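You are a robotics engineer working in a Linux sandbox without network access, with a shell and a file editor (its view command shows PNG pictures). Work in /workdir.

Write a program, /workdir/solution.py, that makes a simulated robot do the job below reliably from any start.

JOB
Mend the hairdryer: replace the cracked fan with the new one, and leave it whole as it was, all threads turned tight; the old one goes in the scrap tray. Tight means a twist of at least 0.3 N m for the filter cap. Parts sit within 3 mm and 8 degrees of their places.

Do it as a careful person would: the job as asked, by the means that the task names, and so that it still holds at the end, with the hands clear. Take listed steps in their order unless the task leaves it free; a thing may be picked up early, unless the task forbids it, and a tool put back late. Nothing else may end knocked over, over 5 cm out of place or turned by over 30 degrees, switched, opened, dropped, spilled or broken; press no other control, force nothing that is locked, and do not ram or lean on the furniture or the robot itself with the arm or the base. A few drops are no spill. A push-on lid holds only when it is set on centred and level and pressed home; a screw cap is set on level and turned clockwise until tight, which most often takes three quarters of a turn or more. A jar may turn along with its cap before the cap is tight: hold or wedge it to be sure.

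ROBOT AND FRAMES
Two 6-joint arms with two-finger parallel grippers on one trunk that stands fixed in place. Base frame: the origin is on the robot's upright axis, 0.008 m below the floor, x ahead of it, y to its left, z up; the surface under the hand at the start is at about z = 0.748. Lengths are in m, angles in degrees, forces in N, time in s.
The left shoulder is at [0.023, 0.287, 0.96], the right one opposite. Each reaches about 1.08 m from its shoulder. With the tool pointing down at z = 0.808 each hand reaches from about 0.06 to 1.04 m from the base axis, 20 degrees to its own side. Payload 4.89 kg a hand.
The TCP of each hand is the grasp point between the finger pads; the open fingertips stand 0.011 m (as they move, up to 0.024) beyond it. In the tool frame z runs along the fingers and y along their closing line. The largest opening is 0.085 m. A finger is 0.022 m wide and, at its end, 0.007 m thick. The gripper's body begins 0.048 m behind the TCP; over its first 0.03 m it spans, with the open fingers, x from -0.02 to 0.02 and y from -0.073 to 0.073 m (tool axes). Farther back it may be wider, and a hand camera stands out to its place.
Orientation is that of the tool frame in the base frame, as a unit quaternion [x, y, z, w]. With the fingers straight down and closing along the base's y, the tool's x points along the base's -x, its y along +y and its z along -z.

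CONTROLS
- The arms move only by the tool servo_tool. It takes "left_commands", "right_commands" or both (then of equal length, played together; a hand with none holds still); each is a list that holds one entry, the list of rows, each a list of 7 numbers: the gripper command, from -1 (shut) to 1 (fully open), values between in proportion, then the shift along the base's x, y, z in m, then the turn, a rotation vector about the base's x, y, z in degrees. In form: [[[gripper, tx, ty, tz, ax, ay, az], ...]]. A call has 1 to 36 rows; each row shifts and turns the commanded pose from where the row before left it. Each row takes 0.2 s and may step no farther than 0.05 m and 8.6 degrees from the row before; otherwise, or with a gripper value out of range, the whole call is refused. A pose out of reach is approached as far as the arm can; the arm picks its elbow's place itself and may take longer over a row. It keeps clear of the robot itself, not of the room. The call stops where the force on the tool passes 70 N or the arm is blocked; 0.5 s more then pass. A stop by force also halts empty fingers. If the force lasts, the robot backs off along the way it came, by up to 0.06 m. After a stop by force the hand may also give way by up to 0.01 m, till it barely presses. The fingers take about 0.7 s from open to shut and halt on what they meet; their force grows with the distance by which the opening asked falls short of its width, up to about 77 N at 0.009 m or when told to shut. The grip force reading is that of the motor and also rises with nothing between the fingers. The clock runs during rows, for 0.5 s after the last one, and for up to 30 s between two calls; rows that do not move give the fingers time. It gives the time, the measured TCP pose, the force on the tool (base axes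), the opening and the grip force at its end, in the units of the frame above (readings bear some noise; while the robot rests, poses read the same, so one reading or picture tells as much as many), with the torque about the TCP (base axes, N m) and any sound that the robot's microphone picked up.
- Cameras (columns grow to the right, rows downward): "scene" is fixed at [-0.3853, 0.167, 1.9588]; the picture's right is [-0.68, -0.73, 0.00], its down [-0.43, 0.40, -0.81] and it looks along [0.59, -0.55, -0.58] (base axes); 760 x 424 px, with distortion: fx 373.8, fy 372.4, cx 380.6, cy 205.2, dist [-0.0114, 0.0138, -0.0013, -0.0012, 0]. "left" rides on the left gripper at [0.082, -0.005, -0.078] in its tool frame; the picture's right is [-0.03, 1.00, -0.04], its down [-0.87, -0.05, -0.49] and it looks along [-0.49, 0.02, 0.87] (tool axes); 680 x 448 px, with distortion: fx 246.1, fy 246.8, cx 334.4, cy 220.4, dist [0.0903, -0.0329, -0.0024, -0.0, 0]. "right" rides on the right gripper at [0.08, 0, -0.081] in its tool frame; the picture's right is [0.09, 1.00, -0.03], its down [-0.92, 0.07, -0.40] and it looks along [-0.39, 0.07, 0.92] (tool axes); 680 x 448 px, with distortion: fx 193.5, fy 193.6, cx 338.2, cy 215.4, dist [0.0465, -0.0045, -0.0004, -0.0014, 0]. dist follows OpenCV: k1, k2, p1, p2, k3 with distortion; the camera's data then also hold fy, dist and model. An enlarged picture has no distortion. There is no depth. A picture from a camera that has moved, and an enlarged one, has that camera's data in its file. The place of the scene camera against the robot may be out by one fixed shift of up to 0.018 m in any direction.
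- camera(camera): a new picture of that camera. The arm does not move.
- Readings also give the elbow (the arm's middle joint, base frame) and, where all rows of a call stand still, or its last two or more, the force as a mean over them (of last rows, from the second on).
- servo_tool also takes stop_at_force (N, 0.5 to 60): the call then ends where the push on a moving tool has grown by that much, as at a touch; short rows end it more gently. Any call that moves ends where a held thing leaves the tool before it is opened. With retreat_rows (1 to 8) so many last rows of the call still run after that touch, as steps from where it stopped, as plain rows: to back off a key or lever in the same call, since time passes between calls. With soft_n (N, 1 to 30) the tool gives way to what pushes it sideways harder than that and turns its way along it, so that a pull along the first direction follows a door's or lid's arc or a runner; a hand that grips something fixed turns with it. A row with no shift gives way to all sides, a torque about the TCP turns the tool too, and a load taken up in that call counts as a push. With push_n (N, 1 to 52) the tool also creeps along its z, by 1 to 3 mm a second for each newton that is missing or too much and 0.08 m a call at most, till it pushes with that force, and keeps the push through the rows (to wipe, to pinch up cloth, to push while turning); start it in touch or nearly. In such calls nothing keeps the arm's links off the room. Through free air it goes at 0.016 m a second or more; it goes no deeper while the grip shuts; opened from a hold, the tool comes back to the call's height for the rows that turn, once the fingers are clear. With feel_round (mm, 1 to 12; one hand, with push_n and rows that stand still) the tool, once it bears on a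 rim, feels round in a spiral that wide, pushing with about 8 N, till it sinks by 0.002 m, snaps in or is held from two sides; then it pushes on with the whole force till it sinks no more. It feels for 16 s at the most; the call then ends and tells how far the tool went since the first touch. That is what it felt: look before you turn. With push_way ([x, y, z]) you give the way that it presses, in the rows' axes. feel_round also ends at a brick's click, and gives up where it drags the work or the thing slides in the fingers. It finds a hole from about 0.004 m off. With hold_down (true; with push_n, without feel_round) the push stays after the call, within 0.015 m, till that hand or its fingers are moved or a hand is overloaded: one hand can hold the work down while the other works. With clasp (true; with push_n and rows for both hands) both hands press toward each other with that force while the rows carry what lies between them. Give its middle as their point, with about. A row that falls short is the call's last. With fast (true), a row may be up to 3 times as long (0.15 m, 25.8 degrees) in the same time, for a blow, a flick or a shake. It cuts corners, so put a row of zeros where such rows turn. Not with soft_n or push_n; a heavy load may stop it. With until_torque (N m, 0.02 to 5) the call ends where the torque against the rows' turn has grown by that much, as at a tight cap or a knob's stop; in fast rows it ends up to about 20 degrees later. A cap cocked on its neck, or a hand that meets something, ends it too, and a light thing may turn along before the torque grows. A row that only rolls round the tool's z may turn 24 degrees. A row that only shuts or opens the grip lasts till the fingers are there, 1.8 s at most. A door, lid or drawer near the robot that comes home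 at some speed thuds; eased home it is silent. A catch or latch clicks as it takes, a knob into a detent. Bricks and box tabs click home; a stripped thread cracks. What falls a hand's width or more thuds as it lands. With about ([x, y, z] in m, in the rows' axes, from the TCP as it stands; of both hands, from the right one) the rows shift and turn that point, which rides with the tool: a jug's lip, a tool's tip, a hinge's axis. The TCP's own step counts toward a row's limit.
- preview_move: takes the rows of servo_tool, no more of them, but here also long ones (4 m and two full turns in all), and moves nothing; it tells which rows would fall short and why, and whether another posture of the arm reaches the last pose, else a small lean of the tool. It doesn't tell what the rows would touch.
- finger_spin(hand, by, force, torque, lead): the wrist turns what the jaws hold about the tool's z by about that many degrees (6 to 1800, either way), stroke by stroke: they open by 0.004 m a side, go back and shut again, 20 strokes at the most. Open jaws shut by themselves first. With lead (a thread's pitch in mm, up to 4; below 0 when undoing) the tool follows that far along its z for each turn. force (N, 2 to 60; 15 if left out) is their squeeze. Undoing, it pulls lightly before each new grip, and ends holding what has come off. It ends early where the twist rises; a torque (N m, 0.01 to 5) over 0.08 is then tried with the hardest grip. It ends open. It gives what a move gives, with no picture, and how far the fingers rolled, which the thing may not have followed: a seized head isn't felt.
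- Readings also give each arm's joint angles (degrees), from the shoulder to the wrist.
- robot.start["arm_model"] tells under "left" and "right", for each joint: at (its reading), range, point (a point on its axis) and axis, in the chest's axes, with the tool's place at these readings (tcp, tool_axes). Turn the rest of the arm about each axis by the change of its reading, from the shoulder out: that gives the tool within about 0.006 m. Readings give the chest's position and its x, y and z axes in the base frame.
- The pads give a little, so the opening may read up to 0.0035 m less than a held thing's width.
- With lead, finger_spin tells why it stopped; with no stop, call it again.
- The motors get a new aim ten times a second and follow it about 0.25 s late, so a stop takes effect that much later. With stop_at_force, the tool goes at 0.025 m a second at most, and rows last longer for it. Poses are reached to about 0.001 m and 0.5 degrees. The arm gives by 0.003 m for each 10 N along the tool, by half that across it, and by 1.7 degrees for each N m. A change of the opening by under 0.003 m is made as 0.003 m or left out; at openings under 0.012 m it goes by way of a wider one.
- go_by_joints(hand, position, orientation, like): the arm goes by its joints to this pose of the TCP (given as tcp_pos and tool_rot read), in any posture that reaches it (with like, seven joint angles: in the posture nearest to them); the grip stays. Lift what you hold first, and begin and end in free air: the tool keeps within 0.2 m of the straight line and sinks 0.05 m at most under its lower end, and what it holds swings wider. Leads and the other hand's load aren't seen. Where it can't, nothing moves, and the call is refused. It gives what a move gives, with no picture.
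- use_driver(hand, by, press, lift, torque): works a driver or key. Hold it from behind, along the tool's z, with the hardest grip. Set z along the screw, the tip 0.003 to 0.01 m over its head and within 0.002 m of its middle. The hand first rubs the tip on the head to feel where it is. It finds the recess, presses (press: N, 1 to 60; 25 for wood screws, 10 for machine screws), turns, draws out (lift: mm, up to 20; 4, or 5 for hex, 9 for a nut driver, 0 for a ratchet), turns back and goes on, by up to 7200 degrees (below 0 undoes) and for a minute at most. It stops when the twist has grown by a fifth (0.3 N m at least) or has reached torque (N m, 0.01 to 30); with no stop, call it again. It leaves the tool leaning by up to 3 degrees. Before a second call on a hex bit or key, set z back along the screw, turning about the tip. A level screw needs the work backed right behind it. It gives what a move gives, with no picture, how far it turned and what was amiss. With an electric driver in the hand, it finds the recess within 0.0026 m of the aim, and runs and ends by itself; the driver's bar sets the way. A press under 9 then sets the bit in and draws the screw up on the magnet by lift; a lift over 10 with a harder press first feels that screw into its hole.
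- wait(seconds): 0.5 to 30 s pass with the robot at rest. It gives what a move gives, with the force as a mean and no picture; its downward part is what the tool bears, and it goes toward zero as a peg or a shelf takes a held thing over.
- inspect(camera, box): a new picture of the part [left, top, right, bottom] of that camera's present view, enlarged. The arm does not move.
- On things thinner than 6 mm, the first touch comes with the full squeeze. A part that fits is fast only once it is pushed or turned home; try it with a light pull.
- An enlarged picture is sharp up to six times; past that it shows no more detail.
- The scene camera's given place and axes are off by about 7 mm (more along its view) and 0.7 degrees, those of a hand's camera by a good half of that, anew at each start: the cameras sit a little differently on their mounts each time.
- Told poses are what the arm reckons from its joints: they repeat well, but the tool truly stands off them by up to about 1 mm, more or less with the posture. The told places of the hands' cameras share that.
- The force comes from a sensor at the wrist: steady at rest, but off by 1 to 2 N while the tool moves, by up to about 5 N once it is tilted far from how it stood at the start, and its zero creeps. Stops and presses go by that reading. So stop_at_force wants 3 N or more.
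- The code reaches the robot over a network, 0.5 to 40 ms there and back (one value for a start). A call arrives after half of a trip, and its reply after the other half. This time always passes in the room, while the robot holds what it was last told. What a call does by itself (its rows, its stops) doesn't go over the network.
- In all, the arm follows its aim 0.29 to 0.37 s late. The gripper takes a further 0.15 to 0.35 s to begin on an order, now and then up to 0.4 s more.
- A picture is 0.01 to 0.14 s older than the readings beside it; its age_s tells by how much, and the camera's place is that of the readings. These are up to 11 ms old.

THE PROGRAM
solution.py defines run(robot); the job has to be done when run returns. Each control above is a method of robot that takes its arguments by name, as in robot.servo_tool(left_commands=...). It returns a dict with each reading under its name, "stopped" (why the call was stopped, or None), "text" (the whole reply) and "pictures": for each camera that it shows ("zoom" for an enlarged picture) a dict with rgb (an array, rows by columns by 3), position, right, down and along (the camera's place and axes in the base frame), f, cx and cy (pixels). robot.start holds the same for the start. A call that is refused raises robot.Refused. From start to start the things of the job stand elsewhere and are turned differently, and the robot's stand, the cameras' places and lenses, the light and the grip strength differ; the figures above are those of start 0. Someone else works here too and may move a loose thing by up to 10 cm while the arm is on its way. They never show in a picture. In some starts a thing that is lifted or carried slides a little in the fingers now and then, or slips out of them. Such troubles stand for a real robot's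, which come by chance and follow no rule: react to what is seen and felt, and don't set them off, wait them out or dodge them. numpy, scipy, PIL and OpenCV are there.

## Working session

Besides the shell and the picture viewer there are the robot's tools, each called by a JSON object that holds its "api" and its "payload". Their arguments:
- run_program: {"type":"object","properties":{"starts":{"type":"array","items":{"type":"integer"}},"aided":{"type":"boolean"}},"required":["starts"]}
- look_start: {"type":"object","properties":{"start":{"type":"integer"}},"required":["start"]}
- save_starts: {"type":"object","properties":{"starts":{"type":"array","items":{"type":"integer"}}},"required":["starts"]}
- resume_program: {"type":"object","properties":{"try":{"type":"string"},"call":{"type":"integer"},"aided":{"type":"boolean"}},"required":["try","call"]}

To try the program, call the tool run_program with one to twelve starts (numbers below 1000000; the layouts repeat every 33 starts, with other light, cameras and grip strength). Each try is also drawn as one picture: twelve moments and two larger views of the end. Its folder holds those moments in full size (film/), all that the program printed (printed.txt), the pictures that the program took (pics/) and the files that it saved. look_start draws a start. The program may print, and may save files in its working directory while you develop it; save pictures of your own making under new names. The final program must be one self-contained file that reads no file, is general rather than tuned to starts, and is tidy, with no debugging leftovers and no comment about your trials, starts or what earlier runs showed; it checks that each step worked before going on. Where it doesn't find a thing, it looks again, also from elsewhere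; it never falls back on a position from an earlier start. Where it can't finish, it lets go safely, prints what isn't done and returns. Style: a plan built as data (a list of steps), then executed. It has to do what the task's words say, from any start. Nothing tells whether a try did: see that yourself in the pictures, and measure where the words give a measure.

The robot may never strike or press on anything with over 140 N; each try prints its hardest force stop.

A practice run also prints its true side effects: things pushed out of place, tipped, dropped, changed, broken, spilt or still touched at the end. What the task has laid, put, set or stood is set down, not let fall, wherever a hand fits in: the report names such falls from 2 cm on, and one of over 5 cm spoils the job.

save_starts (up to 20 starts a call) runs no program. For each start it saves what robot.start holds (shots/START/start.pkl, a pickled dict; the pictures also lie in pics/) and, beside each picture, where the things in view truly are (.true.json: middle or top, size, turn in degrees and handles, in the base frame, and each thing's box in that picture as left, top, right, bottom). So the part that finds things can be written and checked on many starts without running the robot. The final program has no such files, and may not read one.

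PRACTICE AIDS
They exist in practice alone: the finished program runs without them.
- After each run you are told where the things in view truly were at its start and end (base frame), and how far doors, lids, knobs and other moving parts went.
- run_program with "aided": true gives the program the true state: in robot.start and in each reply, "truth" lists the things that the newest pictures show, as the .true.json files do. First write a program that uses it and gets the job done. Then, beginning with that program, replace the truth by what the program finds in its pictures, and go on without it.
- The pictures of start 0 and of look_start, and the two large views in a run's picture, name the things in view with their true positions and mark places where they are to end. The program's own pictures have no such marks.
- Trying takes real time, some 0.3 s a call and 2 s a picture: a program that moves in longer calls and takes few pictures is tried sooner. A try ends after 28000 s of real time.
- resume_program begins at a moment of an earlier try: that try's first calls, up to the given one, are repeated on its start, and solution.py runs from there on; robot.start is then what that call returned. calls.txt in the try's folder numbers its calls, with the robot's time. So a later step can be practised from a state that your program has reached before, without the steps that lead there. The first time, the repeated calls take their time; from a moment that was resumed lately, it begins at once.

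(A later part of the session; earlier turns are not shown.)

View /workdir/runs/048_start218/film.png

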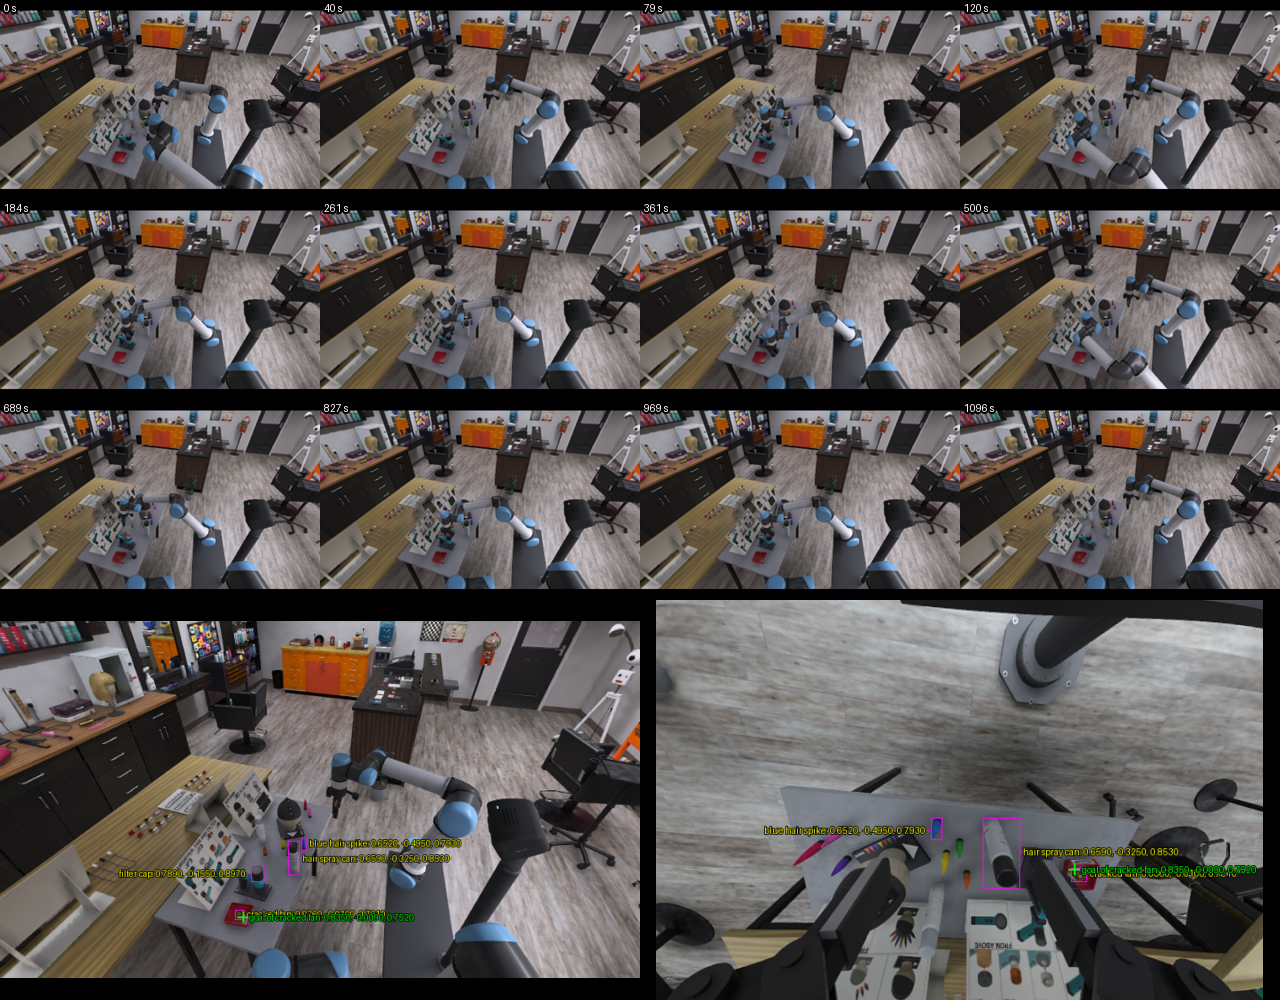

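{"api": "run_program", "payload": {"starts": [224,225,226,227,228,229,230,231,232,233,234,235]}}

```text
start 224: the program ran to its end; ended at 1024 s after 643 calls; force stops 0; side effects: none; picture: runs/049_start224/film.png
truly, at the start (base frame, m): new fan middle [0.873, -0.074, 0.748], turned -143.0 degrees; filter cap middle [0.78, 0.007, 0.895], turned -91.0 degrees; scrap tray inside top [0.795, 0.189, 0.743], turned -102.0 degrees; brush cup middle [0.724, -0.178, 0.789], turned -28.0 degrees; green hair spike middle [0.704, -0.289, 0.778], turned -151.0 degrees; cordless hairdryer middle [0.84, 0.006, 0.821], turned -91.0 degrees; blue hair spike middle [0.761, -0.328, 0.783], turned -57.0 degrees; scrap tray middle [0.795, 0.189, 0.752], turned -102.0 degrees
truly, at the end (base frame, m): filter cap middle [0.78, 0.008, 0.895], turned -121.0 degrees; cracked fan middle [0.795, 0.189, 0.752], turned -127.0 degrees; scrap tray inside top [0.795, 0.189, 0.743], turned -102.0 degrees
look the bench over
measure the hairdryer
find the new fan
unscrew the filter cap
put the filter cap aside
put the fan guard aside, with the lint filter on it
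see where the scrap tray is
pull the cracked fan off
lay the cracked fan in the scrap tray
see that the cracked fan lies in the tray
put the new fan on the shaft
press the new fan home
put the fan guard and the lint filter back
feel that guard and filter are seated
set the filter cap on its thread
screw the filter cap tight
the filter cap took a twist of 0.87 N m
feel that the filter cap is home
see that the cracked fan lies in the tray
take the hands clear
the hairdryer is mended

start 225: the program ran to its end; ended at 1134 s after 733 calls; force stops 0; side effects: none; picture: runs/049_start225/film.png
truly, at the start (base frame, m): new fan middle [0.704, -0.176, 0.748], turned -5.0 degrees; filter cap middle [0.804, -0.155, 0.894], turned -95.0 degrees; scrap tray inside top [0.824, 0.023, 0.742], turned -114.0 degrees; neck duster middle [0.684, -0.341, 0.808], turned -99.0 degrees; blue hair spike middle [0.715, -0.426, 0.787], turned -76.0 degrees; silver shampoo bottle middle [0.829, -0.294, 0.833], turned -30.0 degrees; green hair spike middle [0.788, -0.44, 0.782], turned -95.0 degrees; cordless hairdryer middle [0.863, -0.16, 0.82], turned -95.0 degrees; display head middle [0.733, -0.623, 0.855], turned -95.0 degrees; orange hair spike middle [0.858, -0.367, 0.775], turned -128.0 degrees
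truly, at the end (base frame, m): filter cap middle [0.804, -0.154, 0.894], turned -130.0 degrees; cracked fan middle [0.822, 0.023, 0.751], turned -105.0 degrees; scrap tray inside top [0.824, 0.023, 0.742], turned -114.0 degrees; neck duster middle [0.684, -0.341, 0.808], turned -99.0 degrees
look the bench over
measure the hairdryer
find the new fan
unscrew the filter cap
put the filter cap aside
put the fan guard aside, with the lint filter on it
see where the scrap tray is
pull the cracked fan off
lay the cracked fan in the scrap tray
see that the cracked fan lies in the tray
put the new fan on the shaft
press the new fan home
put the fan guard and the lint filter back
feel that guard and filter are seated
set the filter cap on its thread
screw the filter cap tight
the filter cap took a twist of 0.77 N m
feel that the filter cap is home
see that the cracked fan lies in the tray
take the hands clear
the hairdryer is mended

start 226: the program ran to its end; ended at 1059 s after 732 calls; force stops 0; side effects: none; picture: runs/049_start226/film.png
truly, at the start (base frame, m): new fan middle [0.946, -0.127, 0.759], turned 96.0 degrees; filter cap middle [0.809, -0.002, 0.91], turned -88.0 degrees; scrap tray inside top [0.818, 0.178, 0.753], turned -94.0 degrees; blue hair spike middle [0.746, -0.305, 0.794], turned -78.0 degrees; green hair spike middle [0.783, -0.204, 0.789], turned -33.0 degrees; scrap tray middle [0.818, 0.178, 0.763], turned -94.0 degrees; orange hair spike middle [0.832, -0.29, 0.783], turned -143.0 degrees; cordless hairdryer middle [0.87, 0.0, 0.834], turned -88.0 degrees; yellow hair spike middle [0.879, -0.351, 0.796], turned -59.0 degrees; display head middle [0.889, -0.501, 0.856], turned -85.0 degrees
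truly, at the end (base frame, m): filter cap middle [0.809, -0.002, 0.91], turned 63.0 degrees; cracked fan middle [0.826, 0.188, 0.763], turned -58.0 degrees; scrap tray inside top [0.818, 0.178, 0.753], turned -94.0 degrees
look the bench over
measure the hairdryer
find the new fan
unscrew the filter cap
put the filter cap aside
put the fan guard aside, with the lint filter on it
see where the scrap tray is
pull the cracked fan off
lay the cracked fan in the scrap tray
see that the cracked fan lies in the tray
put the new fan on the shaft
press the new fan home
put the fan guard and the lint filter back
feel that guard and filter are seated
set the filter cap on its thread
screw the filter cap tight
the filter cap took a twist of 0.80 N m
feel that the filter cap is home
see that the cracked fan lies in the tray
take the hands clear
the hairdryer is mended

start 227: the program ran to its end; ended at 1175 s after 755 calls; force stops 0; side effects: none; picture: runs/049_start227/film.png
truly, at the start (base frame, m): new fan middle [0.741, -0.034, 0.746], turned -96.0 degrees; filter cap middle [0.768, -0.122, 0.891], turned -94.0 degrees; scrap tray inside top [0.819, 0.034, 0.74], turned -111.0 degrees; disinfectant jar middle [0.68, -0.238, 0.863], turned 92.0 degrees; blue hair spike middle [0.674, -0.418, 0.782], turned -36.0 degrees; green hair spike middle [0.741, -0.323, 0.777], turned -55.0 degrees; cordless hairdryer middle [0.827, -0.126, 0.818], turned -94.0 degrees; yellow hair spike middle [0.774, -0.432, 0.784], turned -64.0 degrees; dry shampoo can middle [0.875, -0.413, 0.831], turned 74.0 degrees; orange hair spike middle [0.812, -0.343, 0.771], turned -120.0 degrees; display head middle [0.771, -0.582, 0.846], turned -91.0 degrees
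truly, at the end (base frame, m): filter cap middle [0.768, -0.121, 0.891], turned -77.0 degrees; cracked fan middle [0.818, 0.026, 0.749], turned -111.0 degrees; scrap tray inside top [0.819, 0.034, 0.74], turned -111.0 degrees; disinfectant jar middle [0.68, -0.238, 0.863], turned 92.0 degrees; blue hair spike middle [0.674, -0.418, 0.782], turned -36.0 degrees
look the bench over
measure the hairdryer
find the new fan
unscrew the filter cap
put the filter cap aside
put the fan guard aside, with the lint filter on it
see where the scrap tray is
pull the cracked fan off
lay the cracked fan in the scrap tray
see that the cracked fan lies in the tray
put the new fan on the shaft
press the new fan home
put the fan guard and the lint filter back
feel that guard and filter are seated
set the filter cap on its thread
screw the filter cap tight
the filter cap took a twist of 0.75 N m
feel that the filter cap is home
see that the cracked fan lies in the tray
take the hands clear
the hairdryer is mended

start 228: the program ran to its end; ended at 1052 s after 703 calls; force stops 0; side effects: none; picture: runs/049_start228/film.png
truly, at the start (base frame, m): new fan middle [0.854, 0.177, 0.743], turned 30.0 degrees; filter cap middle [0.805, 0.105, 0.888], turned -87.0 degrees; scrap tray inside top [0.801, 0.298, 0.737], turned -89.0 degrees; scrap tray middle [0.801, 0.298, 0.747], turned -89.0 degrees; cordless hairdryer middle [0.864, 0.109, 0.815], turned -87.0 degrees; blue hair spike middle [0.747, -0.157, 0.779], turned -113.0 degrees
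truly, at the end (base frame, m): filter cap middle [0.806, 0.106, 0.888], turned -118.0 degrees; cracked fan middle [0.8, 0.288, 0.747], turned -110.0 degrees; scrap tray inside top [0.801, 0.298, 0.737], turned -89.0 degrees; display head middle [0.774, -0.375, 0.842], turned -75.0 degrees
look the bench over
measure the hairdryer
find the new fan
unscrew the filter cap
put the filter cap aside
put the fan guard aside, with the lint filter on it
see where the scrap tray is
pull the cracked fan off
lay the cracked fan in the scrap tray
see that the cracked fan lies in the tray
put the new fan on the shaft
press the new fan home
put the fan guard and the lint filter back
feel that guard and filter are seated
set the filter cap on its thread
screw the filter cap tight
the filter cap took a twist of 0.85 N m
feel that the filter cap is home
see that the cracked fan lies in the tray
take the hands clear
the hairdryer is mended

start 229: the program ran to its end; ended at 1107 s after 758 calls; force stops 0; side effects: none; picture: runs/049_start229/film.png
truly, at the start (base frame, m): new fan middle [0.808, -0.078, 0.749], turned 173.0 degrees; filter cap middle [0.814, 0.025, 0.895], turned -86.0 degrees; scrap tray inside top [0.829, 0.18, 0.744], turned -94.0 degrees; blue hair spike middle [0.744, -0.308, 0.783], turned -123.0 degrees; green hair spike middle [0.762, -0.249, 0.778], turned -40.0 degrees; display head middle [0.805, -0.44, 0.842], turned -41.0 degrees; yellow hair spike middle [0.832, -0.317, 0.785], turned -116.0 degrees
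truly, at the end (base frame, m): filter cap middle [0.814, 0.025, 0.895], turned -11.0 degrees; cracked fan middle [0.829, 0.179, 0.753], turned -127.0 degrees; scrap tray inside top [0.829, 0.18, 0.744], turned -94.0 degrees
look the bench over
measure the hairdryer
find the new fan
unscrew the filter cap
put the filter cap aside
put the fan guard aside, with the lint filter on it
see where the scrap tray is
pull the cracked fan off
lay the cracked fan in the scrap tray
see that the cracked fan lies in the tray
put the new fan on the shaft
press the new fan home
put the fan guard and the lint filter back
feel that guard and filter are seated
set the filter cap on its thread
screw the filter cap tight
the filter cap took a twist of 0.76 N m
feel that the filter cap is home
see that the cracked fan lies in the tray
take the hands clear
the hairdryer is mended

start 230: the program ran to its end; ended at 1091 s after 690 calls; force stops 0; side effects: none; picture: runs/049_start230/film.png
truly, at the start (base frame, m): new fan middle [0.815, -0.078, 0.755], turned 1.0 degrees; filter cap middle [0.814, 0.037, 0.906], turned -87.0 degrees; scrap tray inside top [0.847, 0.197, 0.749], turned -71.0 degrees
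truly, at the end (base frame, m): filter cap middle [0.815, 0.038, 0.906], turned -108.0 degrees; cracked fan middle [0.847, 0.189, 0.759], turned -156.0 degrees; scrap tray inside top [0.847, 0.197, 0.749], turned -71.0 degrees
look the bench over
measure the hairdryer
find the new fan
unscrew the filter cap
put the filter cap aside
put the fan guard aside, with the lint filter on it
see where the scrap tray is
pull the cracked fan off
lay the cracked fan in the scrap tray
see that the cracked fan lies in the tray
put the new fan on the shaft
press the new fan home
put the fan guard and the lint filter back
feel that guard and filter are seated
set the filter cap on its thread
screw the filter cap tight
the filter cap took a twist of 0.85 N m
feel that the filter cap is home
see that the cracked fan lies in the tray
take the hands clear
the hairdryer is mended

start 231: the program ran to its end; ended at 1124 s after 739 calls; force stops 0; side effects: none; picture: runs/049_start231/film.png
truly, at the start (base frame, m): new fan middle [0.651, -0.27, 0.757], turned 85.0 degrees; filter cap middle [0.777, -0.088, 0.899], turned -89.0 degrees; scrap tray inside top [0.789, 0.074, 0.752], turned -81.0 degrees; scrap tray middle [0.789, 0.074, 0.762], turned -81.0 degrees; cordless hairdryer middle [0.834, -0.087, 0.828], turned -89.0 degrees
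truly, at the end (base frame, m): filter cap middle [0.777, -0.088, 0.899], turned -8.0 degrees; cracked fan middle [0.79, 0.072, 0.761], turned 18.0 degrees; scrap tray inside top [0.789, 0.074, 0.752], turned -81.0 degrees; pen pot middle [0.707, -0.447, 0.797], turned -142.0 degrees
look the bench over
measure the hairdryer
find the new fan
unscrew the filter cap
put the filter cap aside
put the fan guard aside, with the lint filter on it
see where the scrap tray is
pull the cracked fan off
lay the cracked fan in the scrap tray
see that the cracked fan lies in the tray
put the new fan on the shaft
press the new fan home
put the fan guard and the lint filter back
feel that guard and filter are seated
set the filter cap on its thread
screw the filter cap tight
the filter cap took a twist of 0.84 N m
feel that the filter cap is home
see that the cracked fan lies in the tray
take the hands clear
the hairdryer is mended

start 232: the program ran to its end; ended at 1142 s after 742 calls; force stops 0; side effects: none; picture: runs/049_start232/film.png
truly, at the start (base frame, m): new fan middle [0.719, -0.124, 0.758], turned -26.0 degrees; filter cap middle [0.819, -0.052, 0.902], turned -94.0 degrees; scrap tray inside top [0.83, 0.111, 0.753], turned -77.0 degrees; blue hair spike middle [0.717, -0.389, 0.793], turned -40.0 degrees; display head middle [0.802, -0.501, 0.853], turned -52.0 degrees; green hair spike middle [0.803, -0.341, 0.788], turned -76.0 degrees
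truly, at the end (base frame, m): filter cap middle [0.819, -0.051, 0.902], turned 7.0 degrees; cracked fan middle [0.83, 0.112, 0.762], turned -113.0 degrees; scrap tray inside top [0.83, 0.111, 0.753], turned -77.0 degrees
look the bench over
measure the hairdryer
find the new fan
unscrew the filter cap
put the filter cap aside
put the fan guard aside, with the lint filter on it
see where the scrap tray is
pull the cracked fan off
lay the cracked fan in the scrap tray
see that the cracked fan lies in the tray
put the new fan on the shaft
press the new fan home
put the fan guard and the lint filter back
feel that guard and filter are seated
set the filter cap on its thread
screw the filter cap tight
the filter cap took a twist of 0.88 N m
feel that the filter cap is home
see that the cracked fan lies in the tray
take the hands clear
the hairdryer is mended

start 233: the program ran to its end; ended at 1064 s after 707 calls; force stops 0; side effects: none; picture: runs/049_start233/film.png
truly, at the start (base frame, m): new fan middle [0.682, -0.048, 0.754], turned 137.0 degrees; filter cap middle [0.749, 0.113, 0.899], turned -88.0 degrees; scrap tray inside top [0.748, 0.307, 0.748], turned -82.0 degrees; hair color box middle [0.642, -0.165, 0.822], turned 157.0 degrees; blue hair spike middle [0.661, -0.232, 0.792], turned -56.0 degrees; green hair spike middle [0.699, -0.116, 0.787], turned -75.0 degrees; scrap tray middle [0.748, 0.307, 0.758], turned -82.0 degrees; cordless hairdryer middle [0.808, 0.115, 0.826], turned -88.0 degrees; silver shampoo bottle middle [0.808, -0.075, 0.839], turned 70.0 degrees; display head middle [0.72, -0.388, 0.857], turned -81.0 degrees
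truly, at the end (base frame, m): filter cap middle [0.749, 0.113, 0.899], turned -33.0 degrees; cracked fan middle [0.748, 0.311, 0.758], turned -92.0 degrees; scrap tray inside top [0.748, 0.307, 0.748], turned -82.0 degrees; display head middle [0.72, -0.388, 0.857], turned -81.0 degrees
look the bench over
measure the hairdryer
find the new fan
unscrew the filter cap
put the filter cap aside
put the fan guard aside, with the lint filter on it
see where the scrap tray is
pull the cracked fan off
lay the cracked fan in the scrap tray
see that the cracked fan lies in the tray
put the new fan on the shaft
press the new fan home
put the fan guard and the lint filter back
feel that guard and filter are seated
set the filter cap on its thread
screw the filter cap tight
the filter cap took a twist of 0.81 N m
feel that the filter cap is home
see that the cracked fan lies in the tray
take the hands clear
the hairdryer is mended

start 234: the program ran to its end; ended at 1122 s after 747 calls; force stops 0; side effects: none; picture: runs/049_start234/film.png
truly, at the start (base frame, m): new fan middle [0.706, -0.159, 0.742], turned -152.0 degrees; filter cap middle [0.792, -0.026, 0.888], turned -93.0 degrees; scrap tray inside top [0.807, 0.133, 0.737], turned -86.0 degrees; dry shampoo can middle [0.734, -0.334, 0.828], turned -13.0 degrees; blue hair spike middle [0.663, -0.331, 0.779], turned -145.0 degrees; display head middle [0.79, -0.501, 0.843], turned -97.0 degrees; green hair spike middle [0.737, -0.264, 0.774], turned -124.0 degrees; hair color box middle [0.661, -0.045, 0.81], turned 21.0 degrees; orange hair spike middle [0.805, -0.247, 0.768], turned -48.0 degrees; yellow hair spike middle [0.863, -0.354, 0.781], turned -107.0 degrees; pen pot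 middle [0.842, -0.17, 0.782], turned 54.0 degrees; cordless hairdryer middle [0.851, -0.029, 0.815], turned -93.0 degrees; scrap tray middle [0.807, 0.133, 0.746], turned -86.0 degrees
truly, at the end (base frame, m): filter cap middle [0.792, -0.025, 0.888], turned -172.0 degrees; cracked fan middle [0.801, 0.133, 0.746], turned -5.0 degrees; scrap tray inside top [0.807, 0.133, 0.737], turned -86.0 degrees; dry shampoo can middle [0.734, -0.334, 0.828], turned -13.0 degrees; blue hair spike middle [0.663, -0.331, 0.779], turned -145.0 degrees
look the bench over
measure the hairdryer
find the new fan
unscrew the filter cap
put the filter cap aside
put the fan guard aside, with the lint filter on it
see where the scrap tray is
pull the cracked fan off
lay the cracked fan in the scrap tray
see that the cracked fan lies in the tray
put the new fan on the shaft
press the new fan home
put the fan guard and the lint filter back
feel that guard and filter are seated
set the filter cap on its thread
screw the filter cap tight
the filter cap took a twist of 0.82 N m
feel that the filter cap is home
see that the cracked fan lies in the tray
take the hands clear
the hairdryer is mended

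start 235: the program ran to its end; ended at 1037 s after 662 calls; force stops 0; side effects: none; picture: runs/049_start235/film.png
truly, at the start (base frame, m): new fan middle [0.754, -0.247, 0.756], turned -53.0 degrees; filter cap middle [0.781, -0.133, 0.898], turned -93.0 degrees; scrap tray inside top [0.817, 0.017, 0.751], turned -86.0 degrees; green hair spike middle [0.7, -0.383, 0.786], turned -130.0 degrees
truly, at the end (base frame, m): filter cap middle [0.781, -0.132, 0.898], turned -84.0 degrees; cracked fan middle [0.818, 0.016, 0.76], turned -156.0 degrees; scrap tray inside top [0.817, 0.017, 0.751], turned -86.0 degrees; blue hair spike middle [0.674, -0.489, 0.791], turned -69.0 degrees; green hair spike middle [0.7, -0.383, 0.786], turned -130.0 degrees
look the bench over
measure the hairdryer
find the new fan
unscrew the filter cap
put the filter cap aside
put the fan guard aside, with the lint filter on it
see where the scrap tray is
pull the cracked fan off
lay the cracked fan in the scrap tray
see that the cracked fan lies in the tray
put the new fan on the shaft
press the new fan home
put the fan guard and the lint filter back
feel that guard and filter are seated
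set the filter cap on its thread
screw the filter cap tight
the filter cap took a twist of 0.86 N m
feel that the filter cap is home
see that the cracked fan lies in the tray
take the hands clear
the hairdryer is mended
```

```bash
cd /workdir; cat src/[a-z]_*.py | cmp - solution.py && echo same; grep -c trouble runs/04[89]_start*/printed.txt | cut -d: -f2 | tr '\n' ' '; echo; ls runs/049_start235/pics | grep -v json | tail -14 | tr '\n' ' '; python - <<'E'
import glob,cv2,numpy as np
cols=[]
for n in range(224,236):
    fs=[f for f in sorted(glob.glob(f'/workdir/runs/049_start{n}/pics/*')) if 'zoom' in f and not f.endswith('json')]
    col=[cv2.resize(cv2.imread(fs[k]),(125,125),interpolation=cv2.INTER_AREA) for k in (-8,-5,-3,-1)] if len(fs)>=8 else [np.zeros((125,125,3),np.uint8)]*4
    im=np.vstack(col); cv2.putText(im,str(n),(3,13),0,0.45,(0,255,255),1); cols.append(im)
cv2.imwrite('/workdir/tmp/last_twelve.png',np.hstack(cols))
E
```

```text
same
0 0 0 0 0 0 0 0 0 0 0 0 0 0 0 0 0 0 0 0 0 0 0 0 
419_zoom.png 430_zoom.png 467_zoom.png 475_zoom.png 489_zoom.png 491_zoom.png 497_zoom.png 518_zoom.png 527_zoom.png 542_zoom.png 544_zoom.png 705_left.png 711_zoom.png 712_zoom.png 
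```

View /workdir/tmp/last_twelve.png

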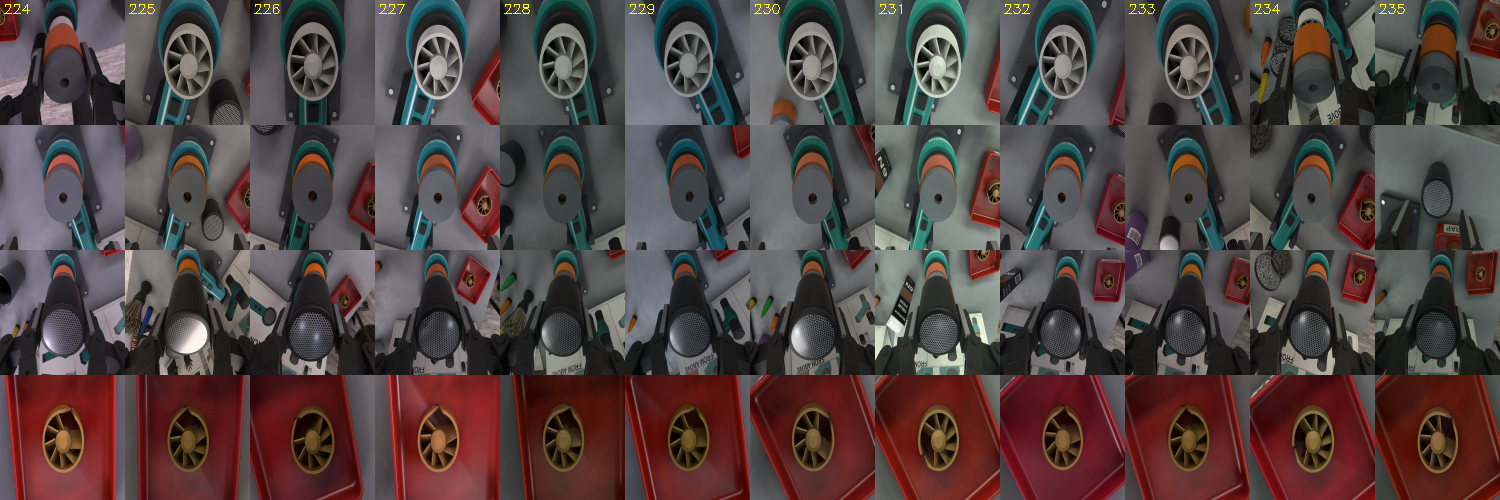

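```bash
cd /workdir && python - <<'E'
import glob,cv2,numpy as np
rows=[]
for n in (224,234,235):
    fs=[f for f in sorted(glob.glob(f'/workdir/runs/049_start{n}/pics/*')) if 'zoom' in f and not f.endswith('json')]
    im=np.hstack([cv2.resize(cv2.imread(f),(125,125),interpolation=cv2.INTER_AREA) for f in fs[-13:-4]]); cv2.putText(im,str(n),(3,13),0,0.45,(0,255,255),1); rows.append(im)
cv2.imwrite('/workdir/tmp/last_three.png',np.vstack(rows))
E
grep -ho "twist of [0-9.]*" runs/04[89]_start*/printed.txt | sort | sed -n '1p;$p'
```

```text
twist of 0.68
twist of 0.91
```

View /workdir/tmp/last_three.png

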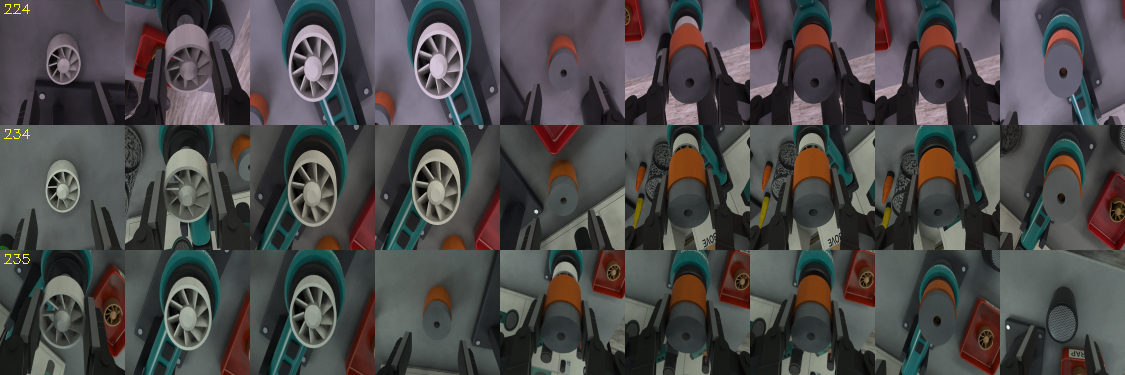

